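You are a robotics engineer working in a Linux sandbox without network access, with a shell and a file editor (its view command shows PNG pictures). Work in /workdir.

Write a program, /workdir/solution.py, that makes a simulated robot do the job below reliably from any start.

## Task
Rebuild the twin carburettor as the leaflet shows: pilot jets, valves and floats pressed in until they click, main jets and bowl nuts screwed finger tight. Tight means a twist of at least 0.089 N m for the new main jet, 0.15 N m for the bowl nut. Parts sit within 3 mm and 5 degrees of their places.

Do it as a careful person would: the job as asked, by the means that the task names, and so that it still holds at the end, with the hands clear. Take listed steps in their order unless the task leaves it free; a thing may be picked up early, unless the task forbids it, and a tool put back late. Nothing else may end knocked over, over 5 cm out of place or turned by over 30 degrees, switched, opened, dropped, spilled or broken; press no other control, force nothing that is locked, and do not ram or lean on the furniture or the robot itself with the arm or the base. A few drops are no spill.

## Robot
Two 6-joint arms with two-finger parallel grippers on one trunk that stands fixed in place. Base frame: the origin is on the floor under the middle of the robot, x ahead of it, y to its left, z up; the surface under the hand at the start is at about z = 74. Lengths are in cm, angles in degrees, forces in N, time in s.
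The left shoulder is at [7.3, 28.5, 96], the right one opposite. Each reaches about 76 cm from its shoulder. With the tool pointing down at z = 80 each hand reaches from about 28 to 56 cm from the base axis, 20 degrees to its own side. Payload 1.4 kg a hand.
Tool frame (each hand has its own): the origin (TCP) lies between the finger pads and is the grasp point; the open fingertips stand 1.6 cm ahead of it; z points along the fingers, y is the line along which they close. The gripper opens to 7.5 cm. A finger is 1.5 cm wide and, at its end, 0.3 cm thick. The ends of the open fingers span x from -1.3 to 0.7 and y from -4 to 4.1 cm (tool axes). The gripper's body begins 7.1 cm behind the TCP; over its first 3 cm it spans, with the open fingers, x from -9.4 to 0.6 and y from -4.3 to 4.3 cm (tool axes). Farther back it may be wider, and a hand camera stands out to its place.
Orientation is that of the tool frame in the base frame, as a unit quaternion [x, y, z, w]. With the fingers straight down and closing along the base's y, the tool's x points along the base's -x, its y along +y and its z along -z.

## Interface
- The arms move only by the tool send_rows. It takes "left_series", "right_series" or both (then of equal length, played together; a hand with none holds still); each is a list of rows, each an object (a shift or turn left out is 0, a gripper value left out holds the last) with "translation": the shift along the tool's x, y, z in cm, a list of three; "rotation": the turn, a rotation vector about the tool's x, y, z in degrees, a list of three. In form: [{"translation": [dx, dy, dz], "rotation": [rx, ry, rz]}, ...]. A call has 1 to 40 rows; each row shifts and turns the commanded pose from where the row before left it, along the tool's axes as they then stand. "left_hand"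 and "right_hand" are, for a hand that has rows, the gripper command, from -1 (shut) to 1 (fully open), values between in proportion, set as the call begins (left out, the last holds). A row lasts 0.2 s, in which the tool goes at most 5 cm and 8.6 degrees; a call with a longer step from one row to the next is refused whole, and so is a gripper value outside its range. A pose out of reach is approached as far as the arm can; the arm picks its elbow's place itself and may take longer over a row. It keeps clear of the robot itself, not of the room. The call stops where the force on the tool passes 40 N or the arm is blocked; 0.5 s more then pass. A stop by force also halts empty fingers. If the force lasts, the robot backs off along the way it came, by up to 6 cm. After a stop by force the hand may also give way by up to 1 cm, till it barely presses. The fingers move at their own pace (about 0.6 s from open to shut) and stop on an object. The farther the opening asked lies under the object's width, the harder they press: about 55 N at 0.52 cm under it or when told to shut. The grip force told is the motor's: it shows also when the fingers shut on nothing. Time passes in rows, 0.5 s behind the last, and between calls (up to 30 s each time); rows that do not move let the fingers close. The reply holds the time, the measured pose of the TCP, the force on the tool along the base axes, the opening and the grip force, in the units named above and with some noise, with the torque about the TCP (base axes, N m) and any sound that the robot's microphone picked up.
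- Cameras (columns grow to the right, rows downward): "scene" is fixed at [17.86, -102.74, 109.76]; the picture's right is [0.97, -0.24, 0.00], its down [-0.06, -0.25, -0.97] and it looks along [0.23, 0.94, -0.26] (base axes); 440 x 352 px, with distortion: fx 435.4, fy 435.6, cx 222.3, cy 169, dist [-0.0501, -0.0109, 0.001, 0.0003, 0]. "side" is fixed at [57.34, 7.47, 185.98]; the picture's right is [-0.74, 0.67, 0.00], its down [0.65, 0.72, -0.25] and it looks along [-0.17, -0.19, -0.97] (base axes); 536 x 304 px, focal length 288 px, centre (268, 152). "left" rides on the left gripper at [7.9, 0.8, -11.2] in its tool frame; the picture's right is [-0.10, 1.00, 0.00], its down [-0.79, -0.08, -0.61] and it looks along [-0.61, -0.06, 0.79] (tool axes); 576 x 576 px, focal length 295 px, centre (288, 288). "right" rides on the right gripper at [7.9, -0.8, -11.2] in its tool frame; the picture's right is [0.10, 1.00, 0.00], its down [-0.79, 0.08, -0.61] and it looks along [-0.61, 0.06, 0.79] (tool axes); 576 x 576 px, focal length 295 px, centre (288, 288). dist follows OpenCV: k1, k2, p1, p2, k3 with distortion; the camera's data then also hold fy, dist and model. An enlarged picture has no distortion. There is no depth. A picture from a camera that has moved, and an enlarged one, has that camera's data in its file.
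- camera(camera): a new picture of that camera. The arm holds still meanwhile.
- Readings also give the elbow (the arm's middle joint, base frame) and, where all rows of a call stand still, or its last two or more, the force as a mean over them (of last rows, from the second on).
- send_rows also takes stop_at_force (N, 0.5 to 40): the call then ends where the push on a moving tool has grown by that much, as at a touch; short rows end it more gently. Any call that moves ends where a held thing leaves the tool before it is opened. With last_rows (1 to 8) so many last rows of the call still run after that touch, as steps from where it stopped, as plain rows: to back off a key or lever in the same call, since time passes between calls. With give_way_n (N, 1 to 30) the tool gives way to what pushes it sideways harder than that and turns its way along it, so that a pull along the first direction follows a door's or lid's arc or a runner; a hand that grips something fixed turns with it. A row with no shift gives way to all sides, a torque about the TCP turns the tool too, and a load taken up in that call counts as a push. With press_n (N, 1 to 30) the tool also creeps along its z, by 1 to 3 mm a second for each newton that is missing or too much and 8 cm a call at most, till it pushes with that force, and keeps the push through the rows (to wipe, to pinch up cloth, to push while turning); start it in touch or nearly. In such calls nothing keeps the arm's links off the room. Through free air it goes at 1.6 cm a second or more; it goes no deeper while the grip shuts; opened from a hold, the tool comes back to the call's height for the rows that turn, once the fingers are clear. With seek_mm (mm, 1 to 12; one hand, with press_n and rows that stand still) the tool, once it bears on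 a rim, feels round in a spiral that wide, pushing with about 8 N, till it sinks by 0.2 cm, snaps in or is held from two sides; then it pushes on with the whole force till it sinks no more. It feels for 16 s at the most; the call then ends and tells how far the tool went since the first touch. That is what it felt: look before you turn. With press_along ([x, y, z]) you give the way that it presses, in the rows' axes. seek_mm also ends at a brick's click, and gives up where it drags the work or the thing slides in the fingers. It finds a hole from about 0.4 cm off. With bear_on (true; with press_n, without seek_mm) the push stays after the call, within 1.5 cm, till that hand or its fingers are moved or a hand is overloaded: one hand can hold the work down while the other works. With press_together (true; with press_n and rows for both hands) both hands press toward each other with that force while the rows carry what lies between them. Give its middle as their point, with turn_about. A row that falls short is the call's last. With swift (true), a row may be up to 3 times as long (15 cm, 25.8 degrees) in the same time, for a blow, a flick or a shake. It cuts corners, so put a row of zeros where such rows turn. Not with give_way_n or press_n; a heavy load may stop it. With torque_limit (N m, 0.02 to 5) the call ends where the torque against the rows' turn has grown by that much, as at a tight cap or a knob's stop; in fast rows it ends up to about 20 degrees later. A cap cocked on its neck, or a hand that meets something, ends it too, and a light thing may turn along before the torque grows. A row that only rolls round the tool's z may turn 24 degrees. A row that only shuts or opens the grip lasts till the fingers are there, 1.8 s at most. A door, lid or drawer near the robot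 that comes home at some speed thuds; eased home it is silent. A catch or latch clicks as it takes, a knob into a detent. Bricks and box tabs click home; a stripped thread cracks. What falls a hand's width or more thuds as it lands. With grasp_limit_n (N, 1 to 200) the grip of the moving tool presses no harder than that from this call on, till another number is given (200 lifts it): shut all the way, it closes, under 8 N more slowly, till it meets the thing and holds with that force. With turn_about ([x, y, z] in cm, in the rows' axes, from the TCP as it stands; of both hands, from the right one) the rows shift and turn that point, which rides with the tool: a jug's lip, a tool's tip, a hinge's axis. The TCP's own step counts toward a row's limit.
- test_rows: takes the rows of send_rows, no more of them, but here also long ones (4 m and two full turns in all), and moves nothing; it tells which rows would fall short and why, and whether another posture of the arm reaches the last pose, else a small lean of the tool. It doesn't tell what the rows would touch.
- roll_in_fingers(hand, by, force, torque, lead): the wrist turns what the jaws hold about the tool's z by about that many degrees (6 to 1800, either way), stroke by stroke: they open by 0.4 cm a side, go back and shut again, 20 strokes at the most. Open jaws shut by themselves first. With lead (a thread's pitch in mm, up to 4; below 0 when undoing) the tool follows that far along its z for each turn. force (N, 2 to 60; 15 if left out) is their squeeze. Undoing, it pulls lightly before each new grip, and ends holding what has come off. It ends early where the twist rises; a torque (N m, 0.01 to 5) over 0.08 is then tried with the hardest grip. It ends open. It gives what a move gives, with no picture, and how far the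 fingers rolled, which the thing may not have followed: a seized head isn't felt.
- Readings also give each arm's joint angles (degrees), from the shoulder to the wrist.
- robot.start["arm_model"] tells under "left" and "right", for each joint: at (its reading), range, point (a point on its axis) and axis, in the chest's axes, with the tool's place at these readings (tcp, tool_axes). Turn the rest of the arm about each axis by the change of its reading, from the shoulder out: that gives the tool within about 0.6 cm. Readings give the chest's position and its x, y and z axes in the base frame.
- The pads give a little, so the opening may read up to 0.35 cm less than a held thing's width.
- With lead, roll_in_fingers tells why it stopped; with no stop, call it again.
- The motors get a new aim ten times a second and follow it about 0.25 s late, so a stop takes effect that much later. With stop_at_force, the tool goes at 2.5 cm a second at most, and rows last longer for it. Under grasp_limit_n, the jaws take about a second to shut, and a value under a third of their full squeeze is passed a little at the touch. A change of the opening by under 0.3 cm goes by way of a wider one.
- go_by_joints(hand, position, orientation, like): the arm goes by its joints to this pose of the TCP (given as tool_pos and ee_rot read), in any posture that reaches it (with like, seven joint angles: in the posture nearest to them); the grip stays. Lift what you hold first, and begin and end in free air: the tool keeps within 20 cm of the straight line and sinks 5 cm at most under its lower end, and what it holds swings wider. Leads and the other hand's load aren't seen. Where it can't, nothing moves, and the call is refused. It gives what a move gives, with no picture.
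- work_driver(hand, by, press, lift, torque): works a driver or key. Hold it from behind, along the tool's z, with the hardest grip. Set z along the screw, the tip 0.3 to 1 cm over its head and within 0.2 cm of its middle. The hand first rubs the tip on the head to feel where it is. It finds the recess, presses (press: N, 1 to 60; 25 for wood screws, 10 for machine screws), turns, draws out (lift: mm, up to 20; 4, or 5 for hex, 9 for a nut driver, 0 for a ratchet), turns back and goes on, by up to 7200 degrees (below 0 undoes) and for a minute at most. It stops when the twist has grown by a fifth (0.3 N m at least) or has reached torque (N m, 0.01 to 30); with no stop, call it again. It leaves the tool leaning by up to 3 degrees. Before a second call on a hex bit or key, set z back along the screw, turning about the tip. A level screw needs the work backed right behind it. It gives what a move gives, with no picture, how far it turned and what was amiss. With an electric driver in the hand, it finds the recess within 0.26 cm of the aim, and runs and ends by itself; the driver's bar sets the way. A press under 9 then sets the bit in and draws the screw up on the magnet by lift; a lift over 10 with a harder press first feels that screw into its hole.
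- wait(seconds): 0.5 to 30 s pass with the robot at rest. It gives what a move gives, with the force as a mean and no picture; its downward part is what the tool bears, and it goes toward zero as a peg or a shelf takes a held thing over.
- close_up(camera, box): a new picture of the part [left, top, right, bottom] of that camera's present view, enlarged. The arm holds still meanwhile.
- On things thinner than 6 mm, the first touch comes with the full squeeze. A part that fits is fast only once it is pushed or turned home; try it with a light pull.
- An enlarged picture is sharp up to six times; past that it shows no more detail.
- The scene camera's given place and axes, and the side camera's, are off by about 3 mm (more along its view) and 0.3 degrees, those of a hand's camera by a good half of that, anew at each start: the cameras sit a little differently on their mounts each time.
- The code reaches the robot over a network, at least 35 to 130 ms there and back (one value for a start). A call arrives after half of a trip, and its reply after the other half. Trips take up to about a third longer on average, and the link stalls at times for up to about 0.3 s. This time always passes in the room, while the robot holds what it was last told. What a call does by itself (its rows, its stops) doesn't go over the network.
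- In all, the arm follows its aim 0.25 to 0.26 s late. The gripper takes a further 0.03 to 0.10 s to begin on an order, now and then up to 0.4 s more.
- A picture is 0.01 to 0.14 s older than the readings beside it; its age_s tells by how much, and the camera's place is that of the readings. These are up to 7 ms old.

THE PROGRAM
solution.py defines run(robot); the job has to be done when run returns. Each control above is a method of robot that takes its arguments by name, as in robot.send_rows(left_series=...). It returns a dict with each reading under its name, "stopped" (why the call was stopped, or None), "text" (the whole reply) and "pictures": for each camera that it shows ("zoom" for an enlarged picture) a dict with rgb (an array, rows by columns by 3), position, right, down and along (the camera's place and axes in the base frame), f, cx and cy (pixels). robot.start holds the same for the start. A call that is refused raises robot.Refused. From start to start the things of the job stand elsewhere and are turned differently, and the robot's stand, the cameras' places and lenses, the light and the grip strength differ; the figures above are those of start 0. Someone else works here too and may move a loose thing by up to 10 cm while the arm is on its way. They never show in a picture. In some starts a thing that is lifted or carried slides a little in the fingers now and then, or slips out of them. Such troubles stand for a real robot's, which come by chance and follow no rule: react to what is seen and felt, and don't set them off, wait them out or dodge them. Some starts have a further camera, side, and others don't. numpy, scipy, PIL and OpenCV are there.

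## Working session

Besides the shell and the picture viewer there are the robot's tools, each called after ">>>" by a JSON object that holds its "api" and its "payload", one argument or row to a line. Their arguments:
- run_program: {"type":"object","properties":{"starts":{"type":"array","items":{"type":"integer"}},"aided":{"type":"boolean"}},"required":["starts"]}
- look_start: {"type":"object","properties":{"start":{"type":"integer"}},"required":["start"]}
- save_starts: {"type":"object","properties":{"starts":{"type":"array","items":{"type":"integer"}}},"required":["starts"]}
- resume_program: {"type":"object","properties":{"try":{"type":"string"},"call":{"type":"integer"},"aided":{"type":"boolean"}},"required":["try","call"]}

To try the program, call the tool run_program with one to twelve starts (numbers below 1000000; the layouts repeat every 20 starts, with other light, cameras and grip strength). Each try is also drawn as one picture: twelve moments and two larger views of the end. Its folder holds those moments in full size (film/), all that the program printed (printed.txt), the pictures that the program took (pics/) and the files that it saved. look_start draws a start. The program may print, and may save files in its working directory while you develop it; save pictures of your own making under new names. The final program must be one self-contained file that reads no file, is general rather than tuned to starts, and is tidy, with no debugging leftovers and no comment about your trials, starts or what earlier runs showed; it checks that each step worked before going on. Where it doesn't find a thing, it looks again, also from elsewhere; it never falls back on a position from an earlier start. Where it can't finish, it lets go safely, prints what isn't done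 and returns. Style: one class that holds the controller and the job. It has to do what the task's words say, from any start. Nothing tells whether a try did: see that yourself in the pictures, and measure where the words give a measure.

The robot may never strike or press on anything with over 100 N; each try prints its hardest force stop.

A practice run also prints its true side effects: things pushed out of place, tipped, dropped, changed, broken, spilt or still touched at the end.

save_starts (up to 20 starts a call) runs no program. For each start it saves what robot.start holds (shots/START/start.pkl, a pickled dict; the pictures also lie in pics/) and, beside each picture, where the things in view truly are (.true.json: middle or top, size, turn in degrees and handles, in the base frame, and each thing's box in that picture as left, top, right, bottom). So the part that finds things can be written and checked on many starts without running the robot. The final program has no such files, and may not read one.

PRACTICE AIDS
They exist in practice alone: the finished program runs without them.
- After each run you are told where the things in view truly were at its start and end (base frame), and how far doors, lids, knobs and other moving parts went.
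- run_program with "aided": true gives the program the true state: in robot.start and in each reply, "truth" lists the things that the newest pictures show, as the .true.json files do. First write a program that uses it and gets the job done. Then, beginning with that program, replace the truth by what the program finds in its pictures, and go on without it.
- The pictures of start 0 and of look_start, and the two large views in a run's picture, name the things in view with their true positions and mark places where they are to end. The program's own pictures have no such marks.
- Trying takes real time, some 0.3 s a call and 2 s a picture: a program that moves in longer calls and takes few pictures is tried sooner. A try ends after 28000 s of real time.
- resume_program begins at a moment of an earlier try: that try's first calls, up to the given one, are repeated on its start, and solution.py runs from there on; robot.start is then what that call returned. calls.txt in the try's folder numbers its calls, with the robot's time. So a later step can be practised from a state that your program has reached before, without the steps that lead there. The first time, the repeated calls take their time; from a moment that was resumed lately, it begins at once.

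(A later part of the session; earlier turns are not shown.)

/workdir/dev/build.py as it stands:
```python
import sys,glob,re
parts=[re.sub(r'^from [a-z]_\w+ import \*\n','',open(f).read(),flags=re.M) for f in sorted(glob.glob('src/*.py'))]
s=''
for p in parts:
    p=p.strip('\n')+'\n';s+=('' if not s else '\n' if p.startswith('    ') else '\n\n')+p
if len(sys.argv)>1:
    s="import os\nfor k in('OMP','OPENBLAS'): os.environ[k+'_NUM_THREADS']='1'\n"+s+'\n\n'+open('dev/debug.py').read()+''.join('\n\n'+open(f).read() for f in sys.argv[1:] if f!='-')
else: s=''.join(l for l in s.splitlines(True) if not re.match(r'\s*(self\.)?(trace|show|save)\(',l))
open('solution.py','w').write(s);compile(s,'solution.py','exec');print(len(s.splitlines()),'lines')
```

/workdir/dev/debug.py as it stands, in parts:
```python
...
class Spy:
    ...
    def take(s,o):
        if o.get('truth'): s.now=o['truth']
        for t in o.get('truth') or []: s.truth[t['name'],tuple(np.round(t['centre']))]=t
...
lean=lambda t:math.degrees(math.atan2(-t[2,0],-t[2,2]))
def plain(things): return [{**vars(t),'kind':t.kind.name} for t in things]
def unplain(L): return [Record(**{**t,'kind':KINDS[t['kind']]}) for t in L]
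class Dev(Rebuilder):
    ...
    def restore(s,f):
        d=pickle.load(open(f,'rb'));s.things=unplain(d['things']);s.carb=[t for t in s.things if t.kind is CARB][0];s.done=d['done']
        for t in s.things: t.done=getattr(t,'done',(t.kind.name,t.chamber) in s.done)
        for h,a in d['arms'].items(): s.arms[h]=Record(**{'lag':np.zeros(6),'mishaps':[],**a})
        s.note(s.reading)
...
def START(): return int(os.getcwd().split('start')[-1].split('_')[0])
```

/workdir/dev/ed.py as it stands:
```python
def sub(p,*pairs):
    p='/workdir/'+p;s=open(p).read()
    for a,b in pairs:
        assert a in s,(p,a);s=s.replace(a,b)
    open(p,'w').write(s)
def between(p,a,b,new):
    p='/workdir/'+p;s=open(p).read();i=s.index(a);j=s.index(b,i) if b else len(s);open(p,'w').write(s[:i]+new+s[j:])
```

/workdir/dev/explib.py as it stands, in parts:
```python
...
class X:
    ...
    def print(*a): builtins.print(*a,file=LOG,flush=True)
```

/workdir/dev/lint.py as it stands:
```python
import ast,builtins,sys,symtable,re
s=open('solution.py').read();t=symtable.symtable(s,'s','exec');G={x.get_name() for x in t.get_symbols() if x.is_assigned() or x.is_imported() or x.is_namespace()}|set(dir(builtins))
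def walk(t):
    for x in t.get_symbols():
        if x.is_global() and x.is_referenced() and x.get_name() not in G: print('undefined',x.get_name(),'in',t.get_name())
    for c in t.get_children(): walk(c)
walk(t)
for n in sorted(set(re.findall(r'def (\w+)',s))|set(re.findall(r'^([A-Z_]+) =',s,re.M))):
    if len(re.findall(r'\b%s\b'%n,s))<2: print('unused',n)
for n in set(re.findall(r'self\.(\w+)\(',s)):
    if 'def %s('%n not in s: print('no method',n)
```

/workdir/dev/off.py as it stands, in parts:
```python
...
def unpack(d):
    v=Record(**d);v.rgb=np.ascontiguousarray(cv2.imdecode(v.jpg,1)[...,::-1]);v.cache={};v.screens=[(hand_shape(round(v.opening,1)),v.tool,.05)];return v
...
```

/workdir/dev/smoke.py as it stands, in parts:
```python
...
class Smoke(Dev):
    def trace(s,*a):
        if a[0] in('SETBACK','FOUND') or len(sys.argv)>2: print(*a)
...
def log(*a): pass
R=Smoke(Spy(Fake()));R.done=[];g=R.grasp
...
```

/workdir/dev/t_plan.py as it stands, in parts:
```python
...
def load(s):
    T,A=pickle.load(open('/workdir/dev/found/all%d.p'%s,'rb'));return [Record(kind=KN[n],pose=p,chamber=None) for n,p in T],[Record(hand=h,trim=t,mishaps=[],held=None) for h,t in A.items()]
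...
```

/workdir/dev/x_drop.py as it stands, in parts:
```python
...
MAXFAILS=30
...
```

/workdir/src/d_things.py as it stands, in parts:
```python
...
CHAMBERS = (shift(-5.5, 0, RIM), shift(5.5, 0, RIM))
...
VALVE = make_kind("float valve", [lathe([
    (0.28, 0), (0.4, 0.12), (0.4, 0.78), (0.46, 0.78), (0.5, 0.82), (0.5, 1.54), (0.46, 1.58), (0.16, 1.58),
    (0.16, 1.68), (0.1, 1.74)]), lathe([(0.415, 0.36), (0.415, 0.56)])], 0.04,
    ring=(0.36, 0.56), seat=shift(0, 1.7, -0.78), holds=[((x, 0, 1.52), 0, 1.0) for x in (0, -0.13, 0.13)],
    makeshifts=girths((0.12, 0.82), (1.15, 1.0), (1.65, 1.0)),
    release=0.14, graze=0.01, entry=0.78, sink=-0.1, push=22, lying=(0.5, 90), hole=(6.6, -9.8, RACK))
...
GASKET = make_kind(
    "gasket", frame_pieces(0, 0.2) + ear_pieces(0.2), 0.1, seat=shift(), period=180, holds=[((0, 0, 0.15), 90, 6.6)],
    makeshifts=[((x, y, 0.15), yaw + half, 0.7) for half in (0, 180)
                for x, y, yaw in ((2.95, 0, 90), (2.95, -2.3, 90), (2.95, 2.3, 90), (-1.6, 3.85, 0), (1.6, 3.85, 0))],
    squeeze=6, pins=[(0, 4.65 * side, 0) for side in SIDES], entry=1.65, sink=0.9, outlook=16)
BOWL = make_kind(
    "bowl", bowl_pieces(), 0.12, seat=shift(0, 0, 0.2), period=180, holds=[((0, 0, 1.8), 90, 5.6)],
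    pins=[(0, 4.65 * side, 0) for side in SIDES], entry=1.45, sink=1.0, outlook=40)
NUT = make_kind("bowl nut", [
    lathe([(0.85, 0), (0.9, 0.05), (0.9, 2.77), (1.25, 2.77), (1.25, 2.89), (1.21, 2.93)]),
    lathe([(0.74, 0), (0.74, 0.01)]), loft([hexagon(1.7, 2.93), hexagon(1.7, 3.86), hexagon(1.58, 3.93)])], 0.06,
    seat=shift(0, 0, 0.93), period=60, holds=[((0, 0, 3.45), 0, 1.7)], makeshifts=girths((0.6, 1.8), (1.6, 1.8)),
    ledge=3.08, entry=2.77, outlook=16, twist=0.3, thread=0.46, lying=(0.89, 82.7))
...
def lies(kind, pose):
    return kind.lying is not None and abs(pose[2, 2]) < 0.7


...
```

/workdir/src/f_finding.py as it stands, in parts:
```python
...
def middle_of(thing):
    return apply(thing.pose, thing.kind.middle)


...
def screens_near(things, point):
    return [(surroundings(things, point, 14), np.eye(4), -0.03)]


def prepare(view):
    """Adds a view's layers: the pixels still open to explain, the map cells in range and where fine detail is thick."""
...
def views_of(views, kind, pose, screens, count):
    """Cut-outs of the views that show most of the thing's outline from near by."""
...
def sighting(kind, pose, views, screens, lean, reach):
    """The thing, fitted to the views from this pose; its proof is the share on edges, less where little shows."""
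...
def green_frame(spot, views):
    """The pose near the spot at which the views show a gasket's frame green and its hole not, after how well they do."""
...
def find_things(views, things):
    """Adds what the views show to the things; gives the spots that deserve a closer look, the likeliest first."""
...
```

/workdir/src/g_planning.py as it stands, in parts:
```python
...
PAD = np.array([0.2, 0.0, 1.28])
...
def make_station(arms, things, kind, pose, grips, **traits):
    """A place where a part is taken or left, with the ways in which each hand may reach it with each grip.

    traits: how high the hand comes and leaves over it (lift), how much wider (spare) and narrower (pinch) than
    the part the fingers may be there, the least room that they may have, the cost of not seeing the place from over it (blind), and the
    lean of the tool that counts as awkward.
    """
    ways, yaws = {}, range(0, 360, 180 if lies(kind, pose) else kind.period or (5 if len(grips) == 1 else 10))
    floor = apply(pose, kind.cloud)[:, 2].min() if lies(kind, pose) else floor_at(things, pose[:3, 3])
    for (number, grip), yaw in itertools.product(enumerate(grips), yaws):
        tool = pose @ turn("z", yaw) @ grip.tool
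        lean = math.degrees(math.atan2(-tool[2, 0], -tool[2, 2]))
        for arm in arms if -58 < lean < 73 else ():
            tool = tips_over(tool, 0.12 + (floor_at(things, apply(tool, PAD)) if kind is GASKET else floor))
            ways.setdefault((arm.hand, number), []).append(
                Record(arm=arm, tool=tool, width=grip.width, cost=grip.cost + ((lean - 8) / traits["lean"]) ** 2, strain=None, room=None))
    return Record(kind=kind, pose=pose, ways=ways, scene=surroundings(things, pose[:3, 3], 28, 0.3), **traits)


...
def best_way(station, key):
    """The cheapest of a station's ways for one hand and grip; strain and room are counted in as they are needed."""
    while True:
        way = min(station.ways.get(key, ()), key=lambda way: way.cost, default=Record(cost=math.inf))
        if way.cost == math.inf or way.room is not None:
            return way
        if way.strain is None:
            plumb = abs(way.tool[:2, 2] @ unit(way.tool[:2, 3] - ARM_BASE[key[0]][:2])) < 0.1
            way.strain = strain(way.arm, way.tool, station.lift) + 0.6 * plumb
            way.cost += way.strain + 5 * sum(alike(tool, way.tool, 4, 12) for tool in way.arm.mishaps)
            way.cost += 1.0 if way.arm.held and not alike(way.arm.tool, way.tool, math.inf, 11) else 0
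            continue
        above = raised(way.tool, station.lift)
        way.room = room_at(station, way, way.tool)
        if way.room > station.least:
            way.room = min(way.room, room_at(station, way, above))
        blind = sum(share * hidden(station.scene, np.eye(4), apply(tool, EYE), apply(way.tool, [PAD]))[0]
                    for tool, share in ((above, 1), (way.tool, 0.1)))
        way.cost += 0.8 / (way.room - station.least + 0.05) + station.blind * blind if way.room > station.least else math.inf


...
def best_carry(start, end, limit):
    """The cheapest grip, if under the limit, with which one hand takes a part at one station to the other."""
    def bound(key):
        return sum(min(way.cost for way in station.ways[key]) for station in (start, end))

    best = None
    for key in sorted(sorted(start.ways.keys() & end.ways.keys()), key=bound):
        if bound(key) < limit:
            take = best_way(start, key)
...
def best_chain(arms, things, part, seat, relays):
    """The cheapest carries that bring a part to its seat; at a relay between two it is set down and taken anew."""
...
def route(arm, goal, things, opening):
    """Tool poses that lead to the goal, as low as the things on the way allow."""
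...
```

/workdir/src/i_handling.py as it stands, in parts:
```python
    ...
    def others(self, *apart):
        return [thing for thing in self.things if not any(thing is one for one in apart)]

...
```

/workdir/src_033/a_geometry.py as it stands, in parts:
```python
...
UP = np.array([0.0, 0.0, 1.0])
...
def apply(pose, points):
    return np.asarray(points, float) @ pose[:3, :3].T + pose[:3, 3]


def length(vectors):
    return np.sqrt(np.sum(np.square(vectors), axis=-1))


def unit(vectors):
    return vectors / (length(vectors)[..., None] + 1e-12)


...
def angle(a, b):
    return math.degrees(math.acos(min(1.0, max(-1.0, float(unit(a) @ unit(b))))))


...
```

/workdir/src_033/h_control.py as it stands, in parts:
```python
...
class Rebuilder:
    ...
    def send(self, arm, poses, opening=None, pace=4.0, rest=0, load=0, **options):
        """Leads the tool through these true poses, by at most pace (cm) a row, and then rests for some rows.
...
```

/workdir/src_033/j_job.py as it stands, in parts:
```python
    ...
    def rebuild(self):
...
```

View /workdir/pics/m.jpg

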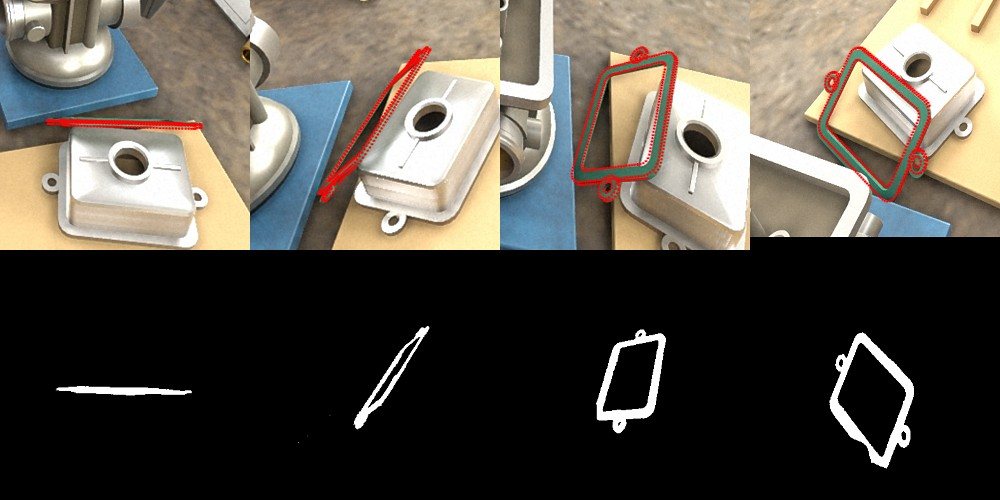

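```bash
cd /workdir && cat > /tmp/e.py <<'E'
exec(open('/workdir/dev/ed.py').read())
between('src/f_finding.py','''        screens, score = screens_near(things, pose[:3, 3]), 1''','def find_closely','''        screens, best = screens_near(things, pose[:3, 3]), 0
        for depth in (0, 2.5, -2.5):
            if (best > 0.2 or not depth) and (shown := views_of(views, GASKET, pose, screens, 6)):
                score, frame = green_frame(pose[:3, 3] + depth * unit((pose - shown[0].pose)[:3, 3]), shown)
                found += [sighting(GASKET, frame, shown, screens, 8, 0.4)] if score > 0.25 else []
                best, pose = (score, frame) if score > best else (best, pose)
    return found


''')
E
python /tmp/e.py; cat > dev/t_drop.py <<'E'
# t_drop.py RUN FROM TO starts.. : find things again in saved surveys, save, and plan gaskets and nuts
exec(open('/workdir/dev/off.py').read())
for s in sys.argv[4:]:
  for f in sorted(glob.glob('/workdir/runs/%s_start%s/v/*_survey.p'%(sys.argv[1],s))):
    n=int(os.path.basename(f)[:4])
    if not int(sys.argv[2])<n<int(sys.argv[3]): continue
    if not os.path.exists(f+'.things'):
        V,T,truth,drops=pickle.load(open(f,'rb'));V=[unpack(v) for v in V];T=[t for t in unplain(T) if t.kind.seat is None or t.chamber is not None]
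        for v in V: prepare(v)
        find_things(V,T);pickle.dump(plain(T),open(f+'.things','wb'))
    T=unplain(pickle.load(open(f+'.things','rb')));d=pickle.load(open(glob.glob(os.path.dirname(f)+'/../state_*')[0],'rb'))
    arms=[Record(hand=h,trim=a['trim'],mishaps=[],held=None) for h,a in d['arms'].items()]
    for p in T:
        if p.kind in(GASKET,NUT) and p.chamber is None:
            t0=time.time();seat=min((T[1].pose@c@p.kind.seat for c in CHAMBERS),key=lambda x:length((x-p.pose)[:3,3]))
            c=best_chain(arms,[t for t in T if t is not p and (t.kind.seat is None or t.kind in (BOWL,NUT,GASKET))],p,seat,3)
            print(s,p.kind.name,middle_of(p).round(1),'tilt %.0f proof %.2f cost %.0f'%(angle(p.pose[:3,2],UP),p.proof,c.cost),*['[%s w%.1f %.0f/%.2f>%.0f/%.2f@%.1f]'%(k.hand[0],k.take.width,lean(k.take.tool),k.take.room,lean(k.leave.tool),k.leave.room,k.end.pose[2,3]-74) for k in c.carries],'%.0fs'%(time.time()-t0),flush=True)
E
(python dev/t_drop.py 033 250 330 0 3 7 > /tmp/a.txt 2>&1 &) ; python dev/t_drop.py 033 250 330 9 14 18; sleep 20; cat /tmp/a.txt
```

```text
9 gasket [40.3 12.8 74.8] tilt 1 proof 0.72 cost 28 [r w0.7 20/0.10>20/0.15@1.8] [r w6.6 10/0.76>10/-0.03@10.8] 4s
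9 gasket [ 49.9 -11.3  74.1] tilt 0 proof 0.71 cost 11 [r w6.6 20/0.11>20/-0.03@10.8] 0s
9 bowl nut [31.5 -7.8 76. ] tilt 0 proof 0.69 cost 2 [l w1.7 10/1.50>10/1.50@11.8] 1s
14 gasket [ 54.2 -12.5  74.8] tilt 6 proof 0.60 cost 28 [r w0.7 18/0.04>20/0.70@1.8] [r w6.6 20/0.70>20/-0.03@10.8] 6s
14 gasket [53.5 18.3 75.8] tilt 18 proof 0.59 cost 26 [l w0.7 13/0.91>30/0.21@0.8] [l w6.6 10/0.20>10/-0.03@10.8] 5s
18 gasket [42.9  3.4 75.7] tilt 6 proof 0.75 cost 23 [r w0.7 9/0.57>10/0.76@1.8] [r w6.6 10/0.76>10/-0.03@10.8] 4s
18 gasket [ 43.6 -24.   75.1] tilt 5 proof 0.46 cost 34 [r w0.7 40/0.03>35/0.10@0.0] [r w6.6 10/0.12>10/-0.03@10.8] 3s
0 gasket [53.9  5.1 75.1] tilt 18 proof 0.66 cost 25 [r w0.7 22/0.62>20/0.70@1.7] [r w6.6 10/0.76>10/-0.03@10.8] 2s
0 gasket [ 52.  -26.3  76.5] tilt 51 proof 0.55 cost 150 1s
3 gasket [ 53.  -41.5  75.9] tilt 0 proof 0.73 cost 9 [r w6.6 20/0.70>20/-0.03@10.9] 0s
3 gasket [52.8  8.3 76.6] tilt 12 proof 0.70 cost 18 [l w6.6 33/-0.06>45/-0.03@10.9] 2s
3 bowl nut [45.  22.  76.8] tilt 0 proof 0.65 cost 7 [l w1.7 40/1.50>40/1.50@11.8] 1s
3 bowl nut [ 45.4 -54.4  75.9] tilt 0 proof 0.62 cost 3 [r w1.7 20/1.50>20/1.50@11.8] 0s
7 gasket [43.   6.  75.8] tilt 33 proof 0.76 cost 27 [l w0.7 -13/0.71>20/0.21@0.8] [l w6.6 10/0.21>10/-0.03@10.8] 4s
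7 gasket [ 42.7 -33.5  76.1] tilt 16 proof 0.67 cost 9 [r w6.6 6/0.60>20/-0.03@10.8] 0s
7 bowl nut [30.2 -1.6 76. ] tilt 0 proof 0.69 cost 3 [l w1.7 10/1.28>10/1.50@11.8] 0s
```

```bash
cd /workdir && grep -h "END" runs/027_*/log.txt runs/033_*/log.txt; free -m; (python dev/t_plan.py 0 1 2 3 4 5 6 7 8 9 > /tmp/a.txt 2>&1 &) ; python dev/t_plan.py 10 11 12 13 14 15 16 17 18 19; cat /tmp/a.txt
```

```text
1031 t1756 END 11 cpu 166.38 mem 327
654 t1421 END 5 cpu 467.01 mem 347
975 t1467 END 16 cpu 119.12 mem 247
976 t1548 END 16 cpu 172.39 mem 352
799 t1186 END 10 cpu 133.89 mem 271
656 t1391 END 5 cpu 228.87 mem 330
483 t991 END 5 cpu 607.72 mem 399
279 t506 END 0 cpu 83.04 mem 246
278 t498 END 0 cpu 99.44 mem 247
402 t794 END 0 cpu 143.88 mem 246
310 t554 END 0 cpu 68.64 mem 246
356 t678 END 0 cpu 129.05 mem 255
340 t633 END 0 cpu 145.43 mem 247
               total        used        free      shared  buff/cache   available
Mem:            3984         338        3436          13         460        3646
Swap:              0           0           0
10: T4,5 P4,4 V8,8 M7,6 F5,6 G8,8 B5,5 N3,37[r-45/0.97>52/0.45@1.7 r-28/0.82>55/0.25@11.8] 58s
11: T7,4 P4,4 V33[r35/0.12>-55/0.51@3.4 r10/1.13>10/0.07@10.1],8 M7,6 F8,5 G9,8 B6,5 N4,3 96s
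12: T4,4 P4,33[l15/0.21>15/0.29@1.2 l-35/0.29>55/0.04@10.2] V8,8 M5,6 F16[r10/1.05>10/1.12@0.8 r10/1.12>10/0.24@10.0],10 G8,8 B7,5 N5,3 73s
13: T6,4 P4,4 V8,8 M7,6 F16[r-10/0.70>-10/0.98@0.0 l10/1.01>10/0.24@10.1],18[l-10/1.04>-10/0.96@0.8 l20/0.93>20/0.19@10.1] G8,8 B5,4 N3,3 38s
14: T7,4 P8,4 V10,8 M8,6 F15[l10/0.79>10/1.01@0.0 r20/0.95>20/0.17@10.0],13[r10/1.07>10/1.01@0.0 l10/1.01>10/0.25@10.0] G10,8 B7,6 N6,4 33s
15: T5,4 P6,5 V41[r10/0.14>10/0.24@0.5 r45/0.12>-45/0.84@3.4 r15/1.06>15/0.07@10.0],8 M7,6 F7,6 G9,8 B6,5 N4,12[r-34/0.67>50/0.25@11.8] 122s
16: T4,5 P4,4 V8,46[r10/0.08>10/0.12@0.5 r50/0.12>-40/0.87@3.4 r5/1.13>5/0.11@10.0] M6,7 F6,5 G8,8 B5,5 N3,3 133s
Still running in the background as job /tmp/bash_jobs.1000/c57b9a35a97a (pid 10424).
```

```bash
cd /workdir && sleep 240; cat /tmp/a.txt; tail -3 /tmp/bash_jobs.1000/c57b9a35a97a/stdout; cat > /tmp/p.py <<'E'
__name__='x';exec(open('/workdir/dev/t_plan.py').read())
import cProfile,pstats
things,arms=load(11);p=[t for t in things if t.kind is VALVE and lies(VALVE,t.pose)][0]
pr=cProfile.Profile();pr.enable();c=best_chain(arms,[t for t in things if t is not p],p,things[1].pose@CHAMBERS[0]@VALVE.seat,3);pr.disable()
pstats.Stats(pr).sort_stats('cumtime').print_stats(22)
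E
python /tmp/p.py | cut -c1-130 | tail -28
```

```text
0: T5,4 P8,4 V8,8 M8,6 F20[l31/0.86>30/0.91@0.0 r20/0.95>20/0.19@10.1],6 G12,8 B9,5 N6,4 49s
1: T5,4 P4,4 V9,8 M7,6 F18[l10/0.92>10/1.01@0.0 l20/0.95>20/0.19@10.1],5 G9,8 B6,5 N4,4 43s
2: T4,6 P4,5 V8,11 M6,7 F5,10 G8,9 B4,6 N3,6 37s
3: T9,5 P9,5 V28[l10/0.87>10/1.18@0.8 r30/1.08>30/0.01@10.0],9 M8,6 F13,16[l10/1.01>10/1.01@0.0 r20/0.95>20/0.19@10.0] G13,9 B11,5 N8,4 104s
4: T4,11 P150[],5 V8,8 M6,6 F6,6 G8,8 B5,5 N4,3 43s
5: T8,5 P5,4 V9,9 M7,5 F9,5 G11,8 B7,5 N4,4 39s
6: T36[l1/0.16>1/0.21@1.2 l-26/0.18>60/-0.03@10.1],5 P8,5 V28[l10/1.11>10/1.20@3.4 r30/1.10>30/0.01@10.0],11 M8,7 F16,7 G13,9 B12,5 N6,4 114s
7: T4,4 P4,4 V8,8 M6,6 F5,6 G8,8 B5,5 N3,4 41s
8: T6,4 P5,4 V30[r35/0.12>-55/0.21@3.4 r10/1.12>10/0.07@10.1],8 M6,7 F9,5 G9,8 B5,5 N4,5 105s
9: T7,4 P4,4 V8,8 M6,5 F17[l10/0.72>10/1.10@0.8 l20/1.04>20/0.19@10.0],6 G9,8 B5,5 N4,3 39s
16: T4,5 P4,4 V8,46[r10/0.08>10/0.12@0.5 r50/0.12>-40/0.87@3.4 r5/1.13>5/0.11@10.0] M6,7 F6,5 G8,8 B5,5 N3,3 133s
17: T8,6 P6,5 V15,47[r10/0.24>10/0.29@1.3 r45/0.17>-45/0.89@3.4 r25/1.05>25/0.04@10.1] M8,8 F9,9 G10,10 B7,7 N6,6 152s
18: T4,4 P4,4 V9,8 M6,7 F7,17[l-10/0.63>-10/0.98@0.0 r10/1.01>10/0.24@10.1] G9,8 B6,5 N10,3 44s
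   Ordered by: cumulative time
   List reduced from 175 to 22 due to restriction <22>

   ncalls  tottime  percall  cumtime  percall filename:lineno(function)
        1    0.044    0.044  100.506  100.506 /tmp/all_10451.py:1299(best_chain)
    10465    2.550    0.000   90.611    0.009 /tmp/all_10451.py:1264(best_carry)
    45610    0.742    0.000   43.284    0.001 /tmp/all_10451.py:1232(best_way)
 10429632    4.170    0.000   41.830    0.000 /tmp/all_10451.py:1266(bound)
 10486102    6.739    0.000   41.478    0.000 {built-in method builtins.sum}
    22234    0.057    0.000   31.390    0.001 /tmp/all_10451.py:1228(room_at)
    22234    2.081    0.000   31.332    0.001 /tmp/all_10451.py:1130(room)
    90344   12.579    0.000   29.589    0.000 /tmp/all_10451.py:328(clearance)
    21213    2.937    0.000   24.013    0.001 {built-in method builtins.sorted}
 21339738   10.607    0.000   20.318    0.000 {built-in method builtins.min}
 60181728    9.623    0.000    9.623    0.000 /tmp/all_10451.py:1267(<genexpr>)
      128    0.001    0.000    9.497    0.074 /tmp/all_10451.py:1217(rest_station)
   904773    7.817    0.000    7.817    0.000 {method 'reduce' of 'numpy.ufunc' objects}
      129    1.995    0.015    6.733    0.052 /tmp/all_10451.py:1194(make_station)
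    42019    0.243    0.000    6.487    0.000 /tmp/all_10451.py:1159(strain)
   119162    5.758    0.000    5.758    0.000 {method 'nonzero' of 'numpy.ndarray' objects}
    50535    0.270    0.000    5.324    0.000 /tmp/all_10451.py:188(read_joints)
    94311    0.068    0.000    4.726    0.000 {method 'max' of 'numpy.ndarray' objects}
    43227    0.201    0.000    3.727    0.000 /tmp/all_10451.py:1248(<genexpr>)
```

```bash
cd /workdir && tail -1 /tmp/bash_jobs.1000/c57b9a35a97a/stdout; cat > /tmp/e.py <<'E'
exec(open('/workdir/dev/ed.py').read())
sub('src/g_planning.py',
('''    return Record(kind=kind, pose=pose, ways=ways, scene=''','''    bounds = {key: min(way.cost for way in ways[key]) for key in ways}
    return Record(kind=kind, pose=pose, ways=ways, bounds=bounds, scene='''),
('''        if way.cost == math.inf or way.room is not None:
            return way''','''        if way.cost == math.inf or way.room is not None:
            station.bounds[key] = way.cost
            return way'''),
('''    def bound(key):
        return sum(min(way.cost for way in station.ways[key]) for station in (start, end))

    best = None
    for key in sorted(sorted(start.ways.keys() & end.ways.keys()), key=bound):
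        if bound(key) < limit:''','''    best, bounds = None, ((bound + end.bounds.get(key, limit), key) for key, bound in start.bounds.items() if bound < limit)
    for bound, key in sorted(bounds):
        if bound < limit:'''))
E
python /tmp/e.py; cat > dev/x_full.py <<'E'
import traceback
RESUME=None;MAXFAILS=8;DROPS={'gasket':1,'bowl nut':1}
class Clumsy(Dev):
    def travel(s,arm,goal,opening=None):
        p=arm.held
        if p and DROPS.get(p.kind.name) and s.step[1]==START()//2%2 and length((arm.tool-goal)[:3,3])>10:
            DROPS[p.kind.name]-=1;R=route(arm,goal,s.others(p),arm.opening);k=int(len(R)*s.rnd.uniform(.2,.85))
            s.send(arm,R[:k]);s.send(arm,R[k:k+2],p.width+1);s.send(arm,[],0,rest=2)
            s.drops.append((p.kind.name,apply(arm.tool,PAD)));log('DROP',s.drops[-1]);raise RuntimeError('dropped on purpose')
        super().travel(arm,goal,opening)
def run(robot):
    s=Clumsy(Spy(robot,int(RESUME.split('state_')[1][:4]) if RESUME else 0));s.done=[];s.drops=[];s.rnd=np.random.default_rng(START())
    try:
        if RESUME: s.restore(RESUME)
        s.rebuild()
    except Exception: log('CRASH',traceback.format_exc())
    s.trace('END',len(s.done),'cpu',time.process_time(),'mem',resource.getrusage(0).ru_maxrss//1024)
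E
cat dev/smoke.py | head -40; (python dev/t_find.py 0 1 2 3 4 5 6 7 8 9 > /tmp/a.txt 2>&1 &) ; python dev/t_find.py 10 11 12 13 14 15 16 17 18 19; cat /tmp/a.txt
```

```text
9: T7,4 P4,4 V8,8 M6,5 F17[l10/0.72>10/1.10@0.8 l20/1.04>20/0.19@10.0],6 G9,8 B5,5 N4,3 39s
# offline smoke test: fake robot that follows its rows; survey replaced by a saved one, fits accept the expected pose
exec(open('/workdir/dev/off.py').read())
S=int(sys.argv[1]);MAXFAILS=3;JOINT_DRAG=JOINT_DRAG*0;dragged=lambda *a:np.zeros(6)
class Fake:
    class Refused(Exception): pass
    def __init__(s):
        s.start=pickle.load(open('/workdir/shots/%d/start.pkl'%S,'rb'));s.start.pop('truth',0);s.o={k:v for k,v in s.start.items() if k!='pictures'};s.turned=0
    def send_rows(s,**k):
        o=dict(s.o,stopped=None,text='')
        for h in HANDS:
            if h+'_series' not in k: continue
            T=shift(*o[h+'_tool_pos']);T[:3,:3]=Rotation.from_quat(o[h+'_ee_rot']).as_matrix();arm=R.arms[h]
            for r in k[h+'_series']: T=nudged(T,r['translation']+r['rotation'])
            if arm.held and arm.held.chamber is None:
                P=true_tool(h,arm.trim,backward(h,T),arm.swing)@arm.held.grip;low=apply(P,arm.held.kind.cloud)[:,2].min()-floor_at(R.things,P[:3,3])
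                if low<0 and T[2,3]<o[h+'_tool_pos'][2]: T=raised(T,-low)
            o[h+'_tool_pos'],o[h+'_ee_rot']=T[:3,3],Rotation.from_matrix(T[:3,:3]).as_quat()
            if h+'_hand' in k: o[h+'_opening']=max((k[h+'_hand']+1)*3.75,getattr(s,'width',0)-.1)
            if arm.held and arm.held.kind.push and len(k[h+'_series'])>3 and not any(k[h+'_series'][-3]['translation']): o['text']='heard: snap'
            o[h+'_ft_torque']=[0,0,1]
            if 'torque_limit' in k:
                s.turned+=1
                if s.turned%4>1: o.update({'stopped':'torque grew',h+'_tool_pos':s.o[h+'_tool_pos'],h+'_ee_rot':s.o[h+'_ee_rot']})
        s.o=o;return o
    def close_up(s,camera,box): raise Exception('no pictures')
class Smoke(Dev):
    def trace(s,*a):
        if a[0] in('SETBACK','FOUND') or len(sys.argv)>2: print(*a)
    def show(s,tag,*a):
        if tag=='plan': print(a[0].kind.name[:8],*['[%s %.0f/%.2f>%.0f/%.2f c%.0f]'%(k.hand[0],lean(k.take.tool),k.take.room,lean(k.leave.tool),k.leave.room,k.cost) for k in a[1]],end='; ',flush=True)
    def save(s,*a): pass
    def survey(s,x): return survey(S).views
    def look(s,arm,point,width):
        v=s.placed(Record(hand=arm.hand,rgb=np.zeros((576,576,3),np.uint8)+np.uint8([9,99,9]),f=295,cache={},swing=arm.swing,centre=np.array([288,288]),opening=arm.opening,joints=arm.joints));return v
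    def inspect(s,spot):
        for n,p in pickle.load(open('/workdir/dev/found/all%d.p'%S,'rb'))[0]:
            if KINDS[n].lying and p[2,2]<.7: admit([Record(kind=KINDS[n],pose=p,chamber=None,done=False,proof=1)],[],s.things,.5)
def match(shape,poses,*a): return Record(pose=poses[0],share=.7,length=99)
def log(*a): pass
R=Smoke(Spy(Fake()));R.done=[];g=R.grasp
10 33s missing ['bowl nut']; min 53 66 59 57 62 75 58 65; 235
11 32s missing ['float valve']; min 57 64 65 61 63 76 61 69; LOST float valve rank [0]; 253
12 31s missing ['pilot jet']; min 63 73 65 64 67 78 68 63; LOST pilot jet rank [0]; 255
13 27s missing []; min 57 69 61 58 61 74 59 68; 256
14 28s missing []; min 59 68 60 60 64 73 57 66; 256
15 44s missing ['bowl nut', 'float valve']; min 64 65 63 60 68 76 63 66; LOST float valve rank [2]; 256
16 34s missing ['float valve']; min 62 54 64 55 58 72 57 56; LOST float valve rank [0]; 256
17 35s missing ['float valve']; min 58 71 65 64 70 76 66 67; LOST float valve rank [0]; 256
18 25s missing []; min 67 65 54 62 68 74 56 63; 265
19 71s missing ['bowl nut', 'float valve', 'pilot jet', 'emulsion tube']; min 62 70 63 58 62 70 60 61; LOST emulsion tube rank [0]; LOST pilot jet rank [4]; LOST float valve rank [2]; 265
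0 25s missing []; min 60 64 58 60 68 73 61 64; 235
1 26s missing []; min 62 70 62 59 66 77 63 69; 250
2 25s missing []; min 58 68 65 58 66 74 60 68; 251
3 27s missing []; min 59 65 63 62 71 75 62 59; 252
4 35s missing ['pilot jet']; min 63 71 55 63 67 76 66 69; LOST pilot jet rank [0]; 252
5 27s missing []; min 65 70 63 62 65 79 66 69; 253
6 38s missing ['emulsion tube']; min 58 69 59 60 67 73 54 68; LOST emulsion tube rank [0, 1]; 253
7 25s missing []; min 65 69 64 61 71 77 65 68; 254
8 34s missing ['float valve']; min 60 66 65 58 63 76 62 66; LOST float valve rank [1]; 254
9 25s missing []; min 60 68 62 58 64 75 59 64; 254
```

```bash
cd /workdir && (python dev/smoke.py 3 > /tmp/a.txt 2>&1 &) ; python dev/smoke.py 10 | cut -c1-1200; cat /tmp/a.txt | cut -c1-1200; python dev/build.py dev/x_full.py; python dev/lint.py
```

```text
FOUND ['bowl nut'] [[35.1, -40.8, 77.0], [57.9, 47.4, 74.6], [51.3, 10.2, 76.2], [54.6, 46.5, 74.6], [66.0, -46.2, 74.6], [58.8, -51.6, 74.6], [63.6, 42.3, 74.6], [70.8, -27.3, 75.4]]
emulsion [l 10/1.12>10/0.10 c4]; emulsion [r 10/1.42>10/0.10 c5]; pilot je [l 10/1.43>10/0.18 c4]; pilot je [r 10/1.35>10/0.18 c4]; float va [l 5/1.01>5/0.11 c8]; float va [r 15/1.02>15/0.07 c8]; main jet [l 10/0.08>10/0.13 c6]; main jet [r 10/0.21>10/0.13 c6]; float [l 10/1.13>10/0.24 c5]; float [r 11/0.96>10/0.24 c6]; gasket [l 10/0.66>10/-0.03 c8]; gasket [r 10/0.75>10/-0.03 c8]; bowl [l 4/1.37>10/0.41 c5]; bowl [r 11/1.29>10/0.41 c5]; bowl nut [l 10/1.50>10/0.28 c3]; bowl nut [r -45/0.97>52/0.48 c18] [r -28/0.85>55/0.27 c12]; bowl nut [r -28/1.50>55/0.27 c12]; The carburettor is rebuilt.
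10 419 calls 94.579162146
FOUND [] []
emulsion [r 30/0.15>30/0.01 c9]; emulsion [r 20/1.50>20/0.05 c5]; pilot je [r 30/1.17>30/0.09 c9]; pilot je [r 10/0.48>10/0.11 c5]; 
2203 lines
unused __getattr__
unused from_truth
unused yaw_of
```

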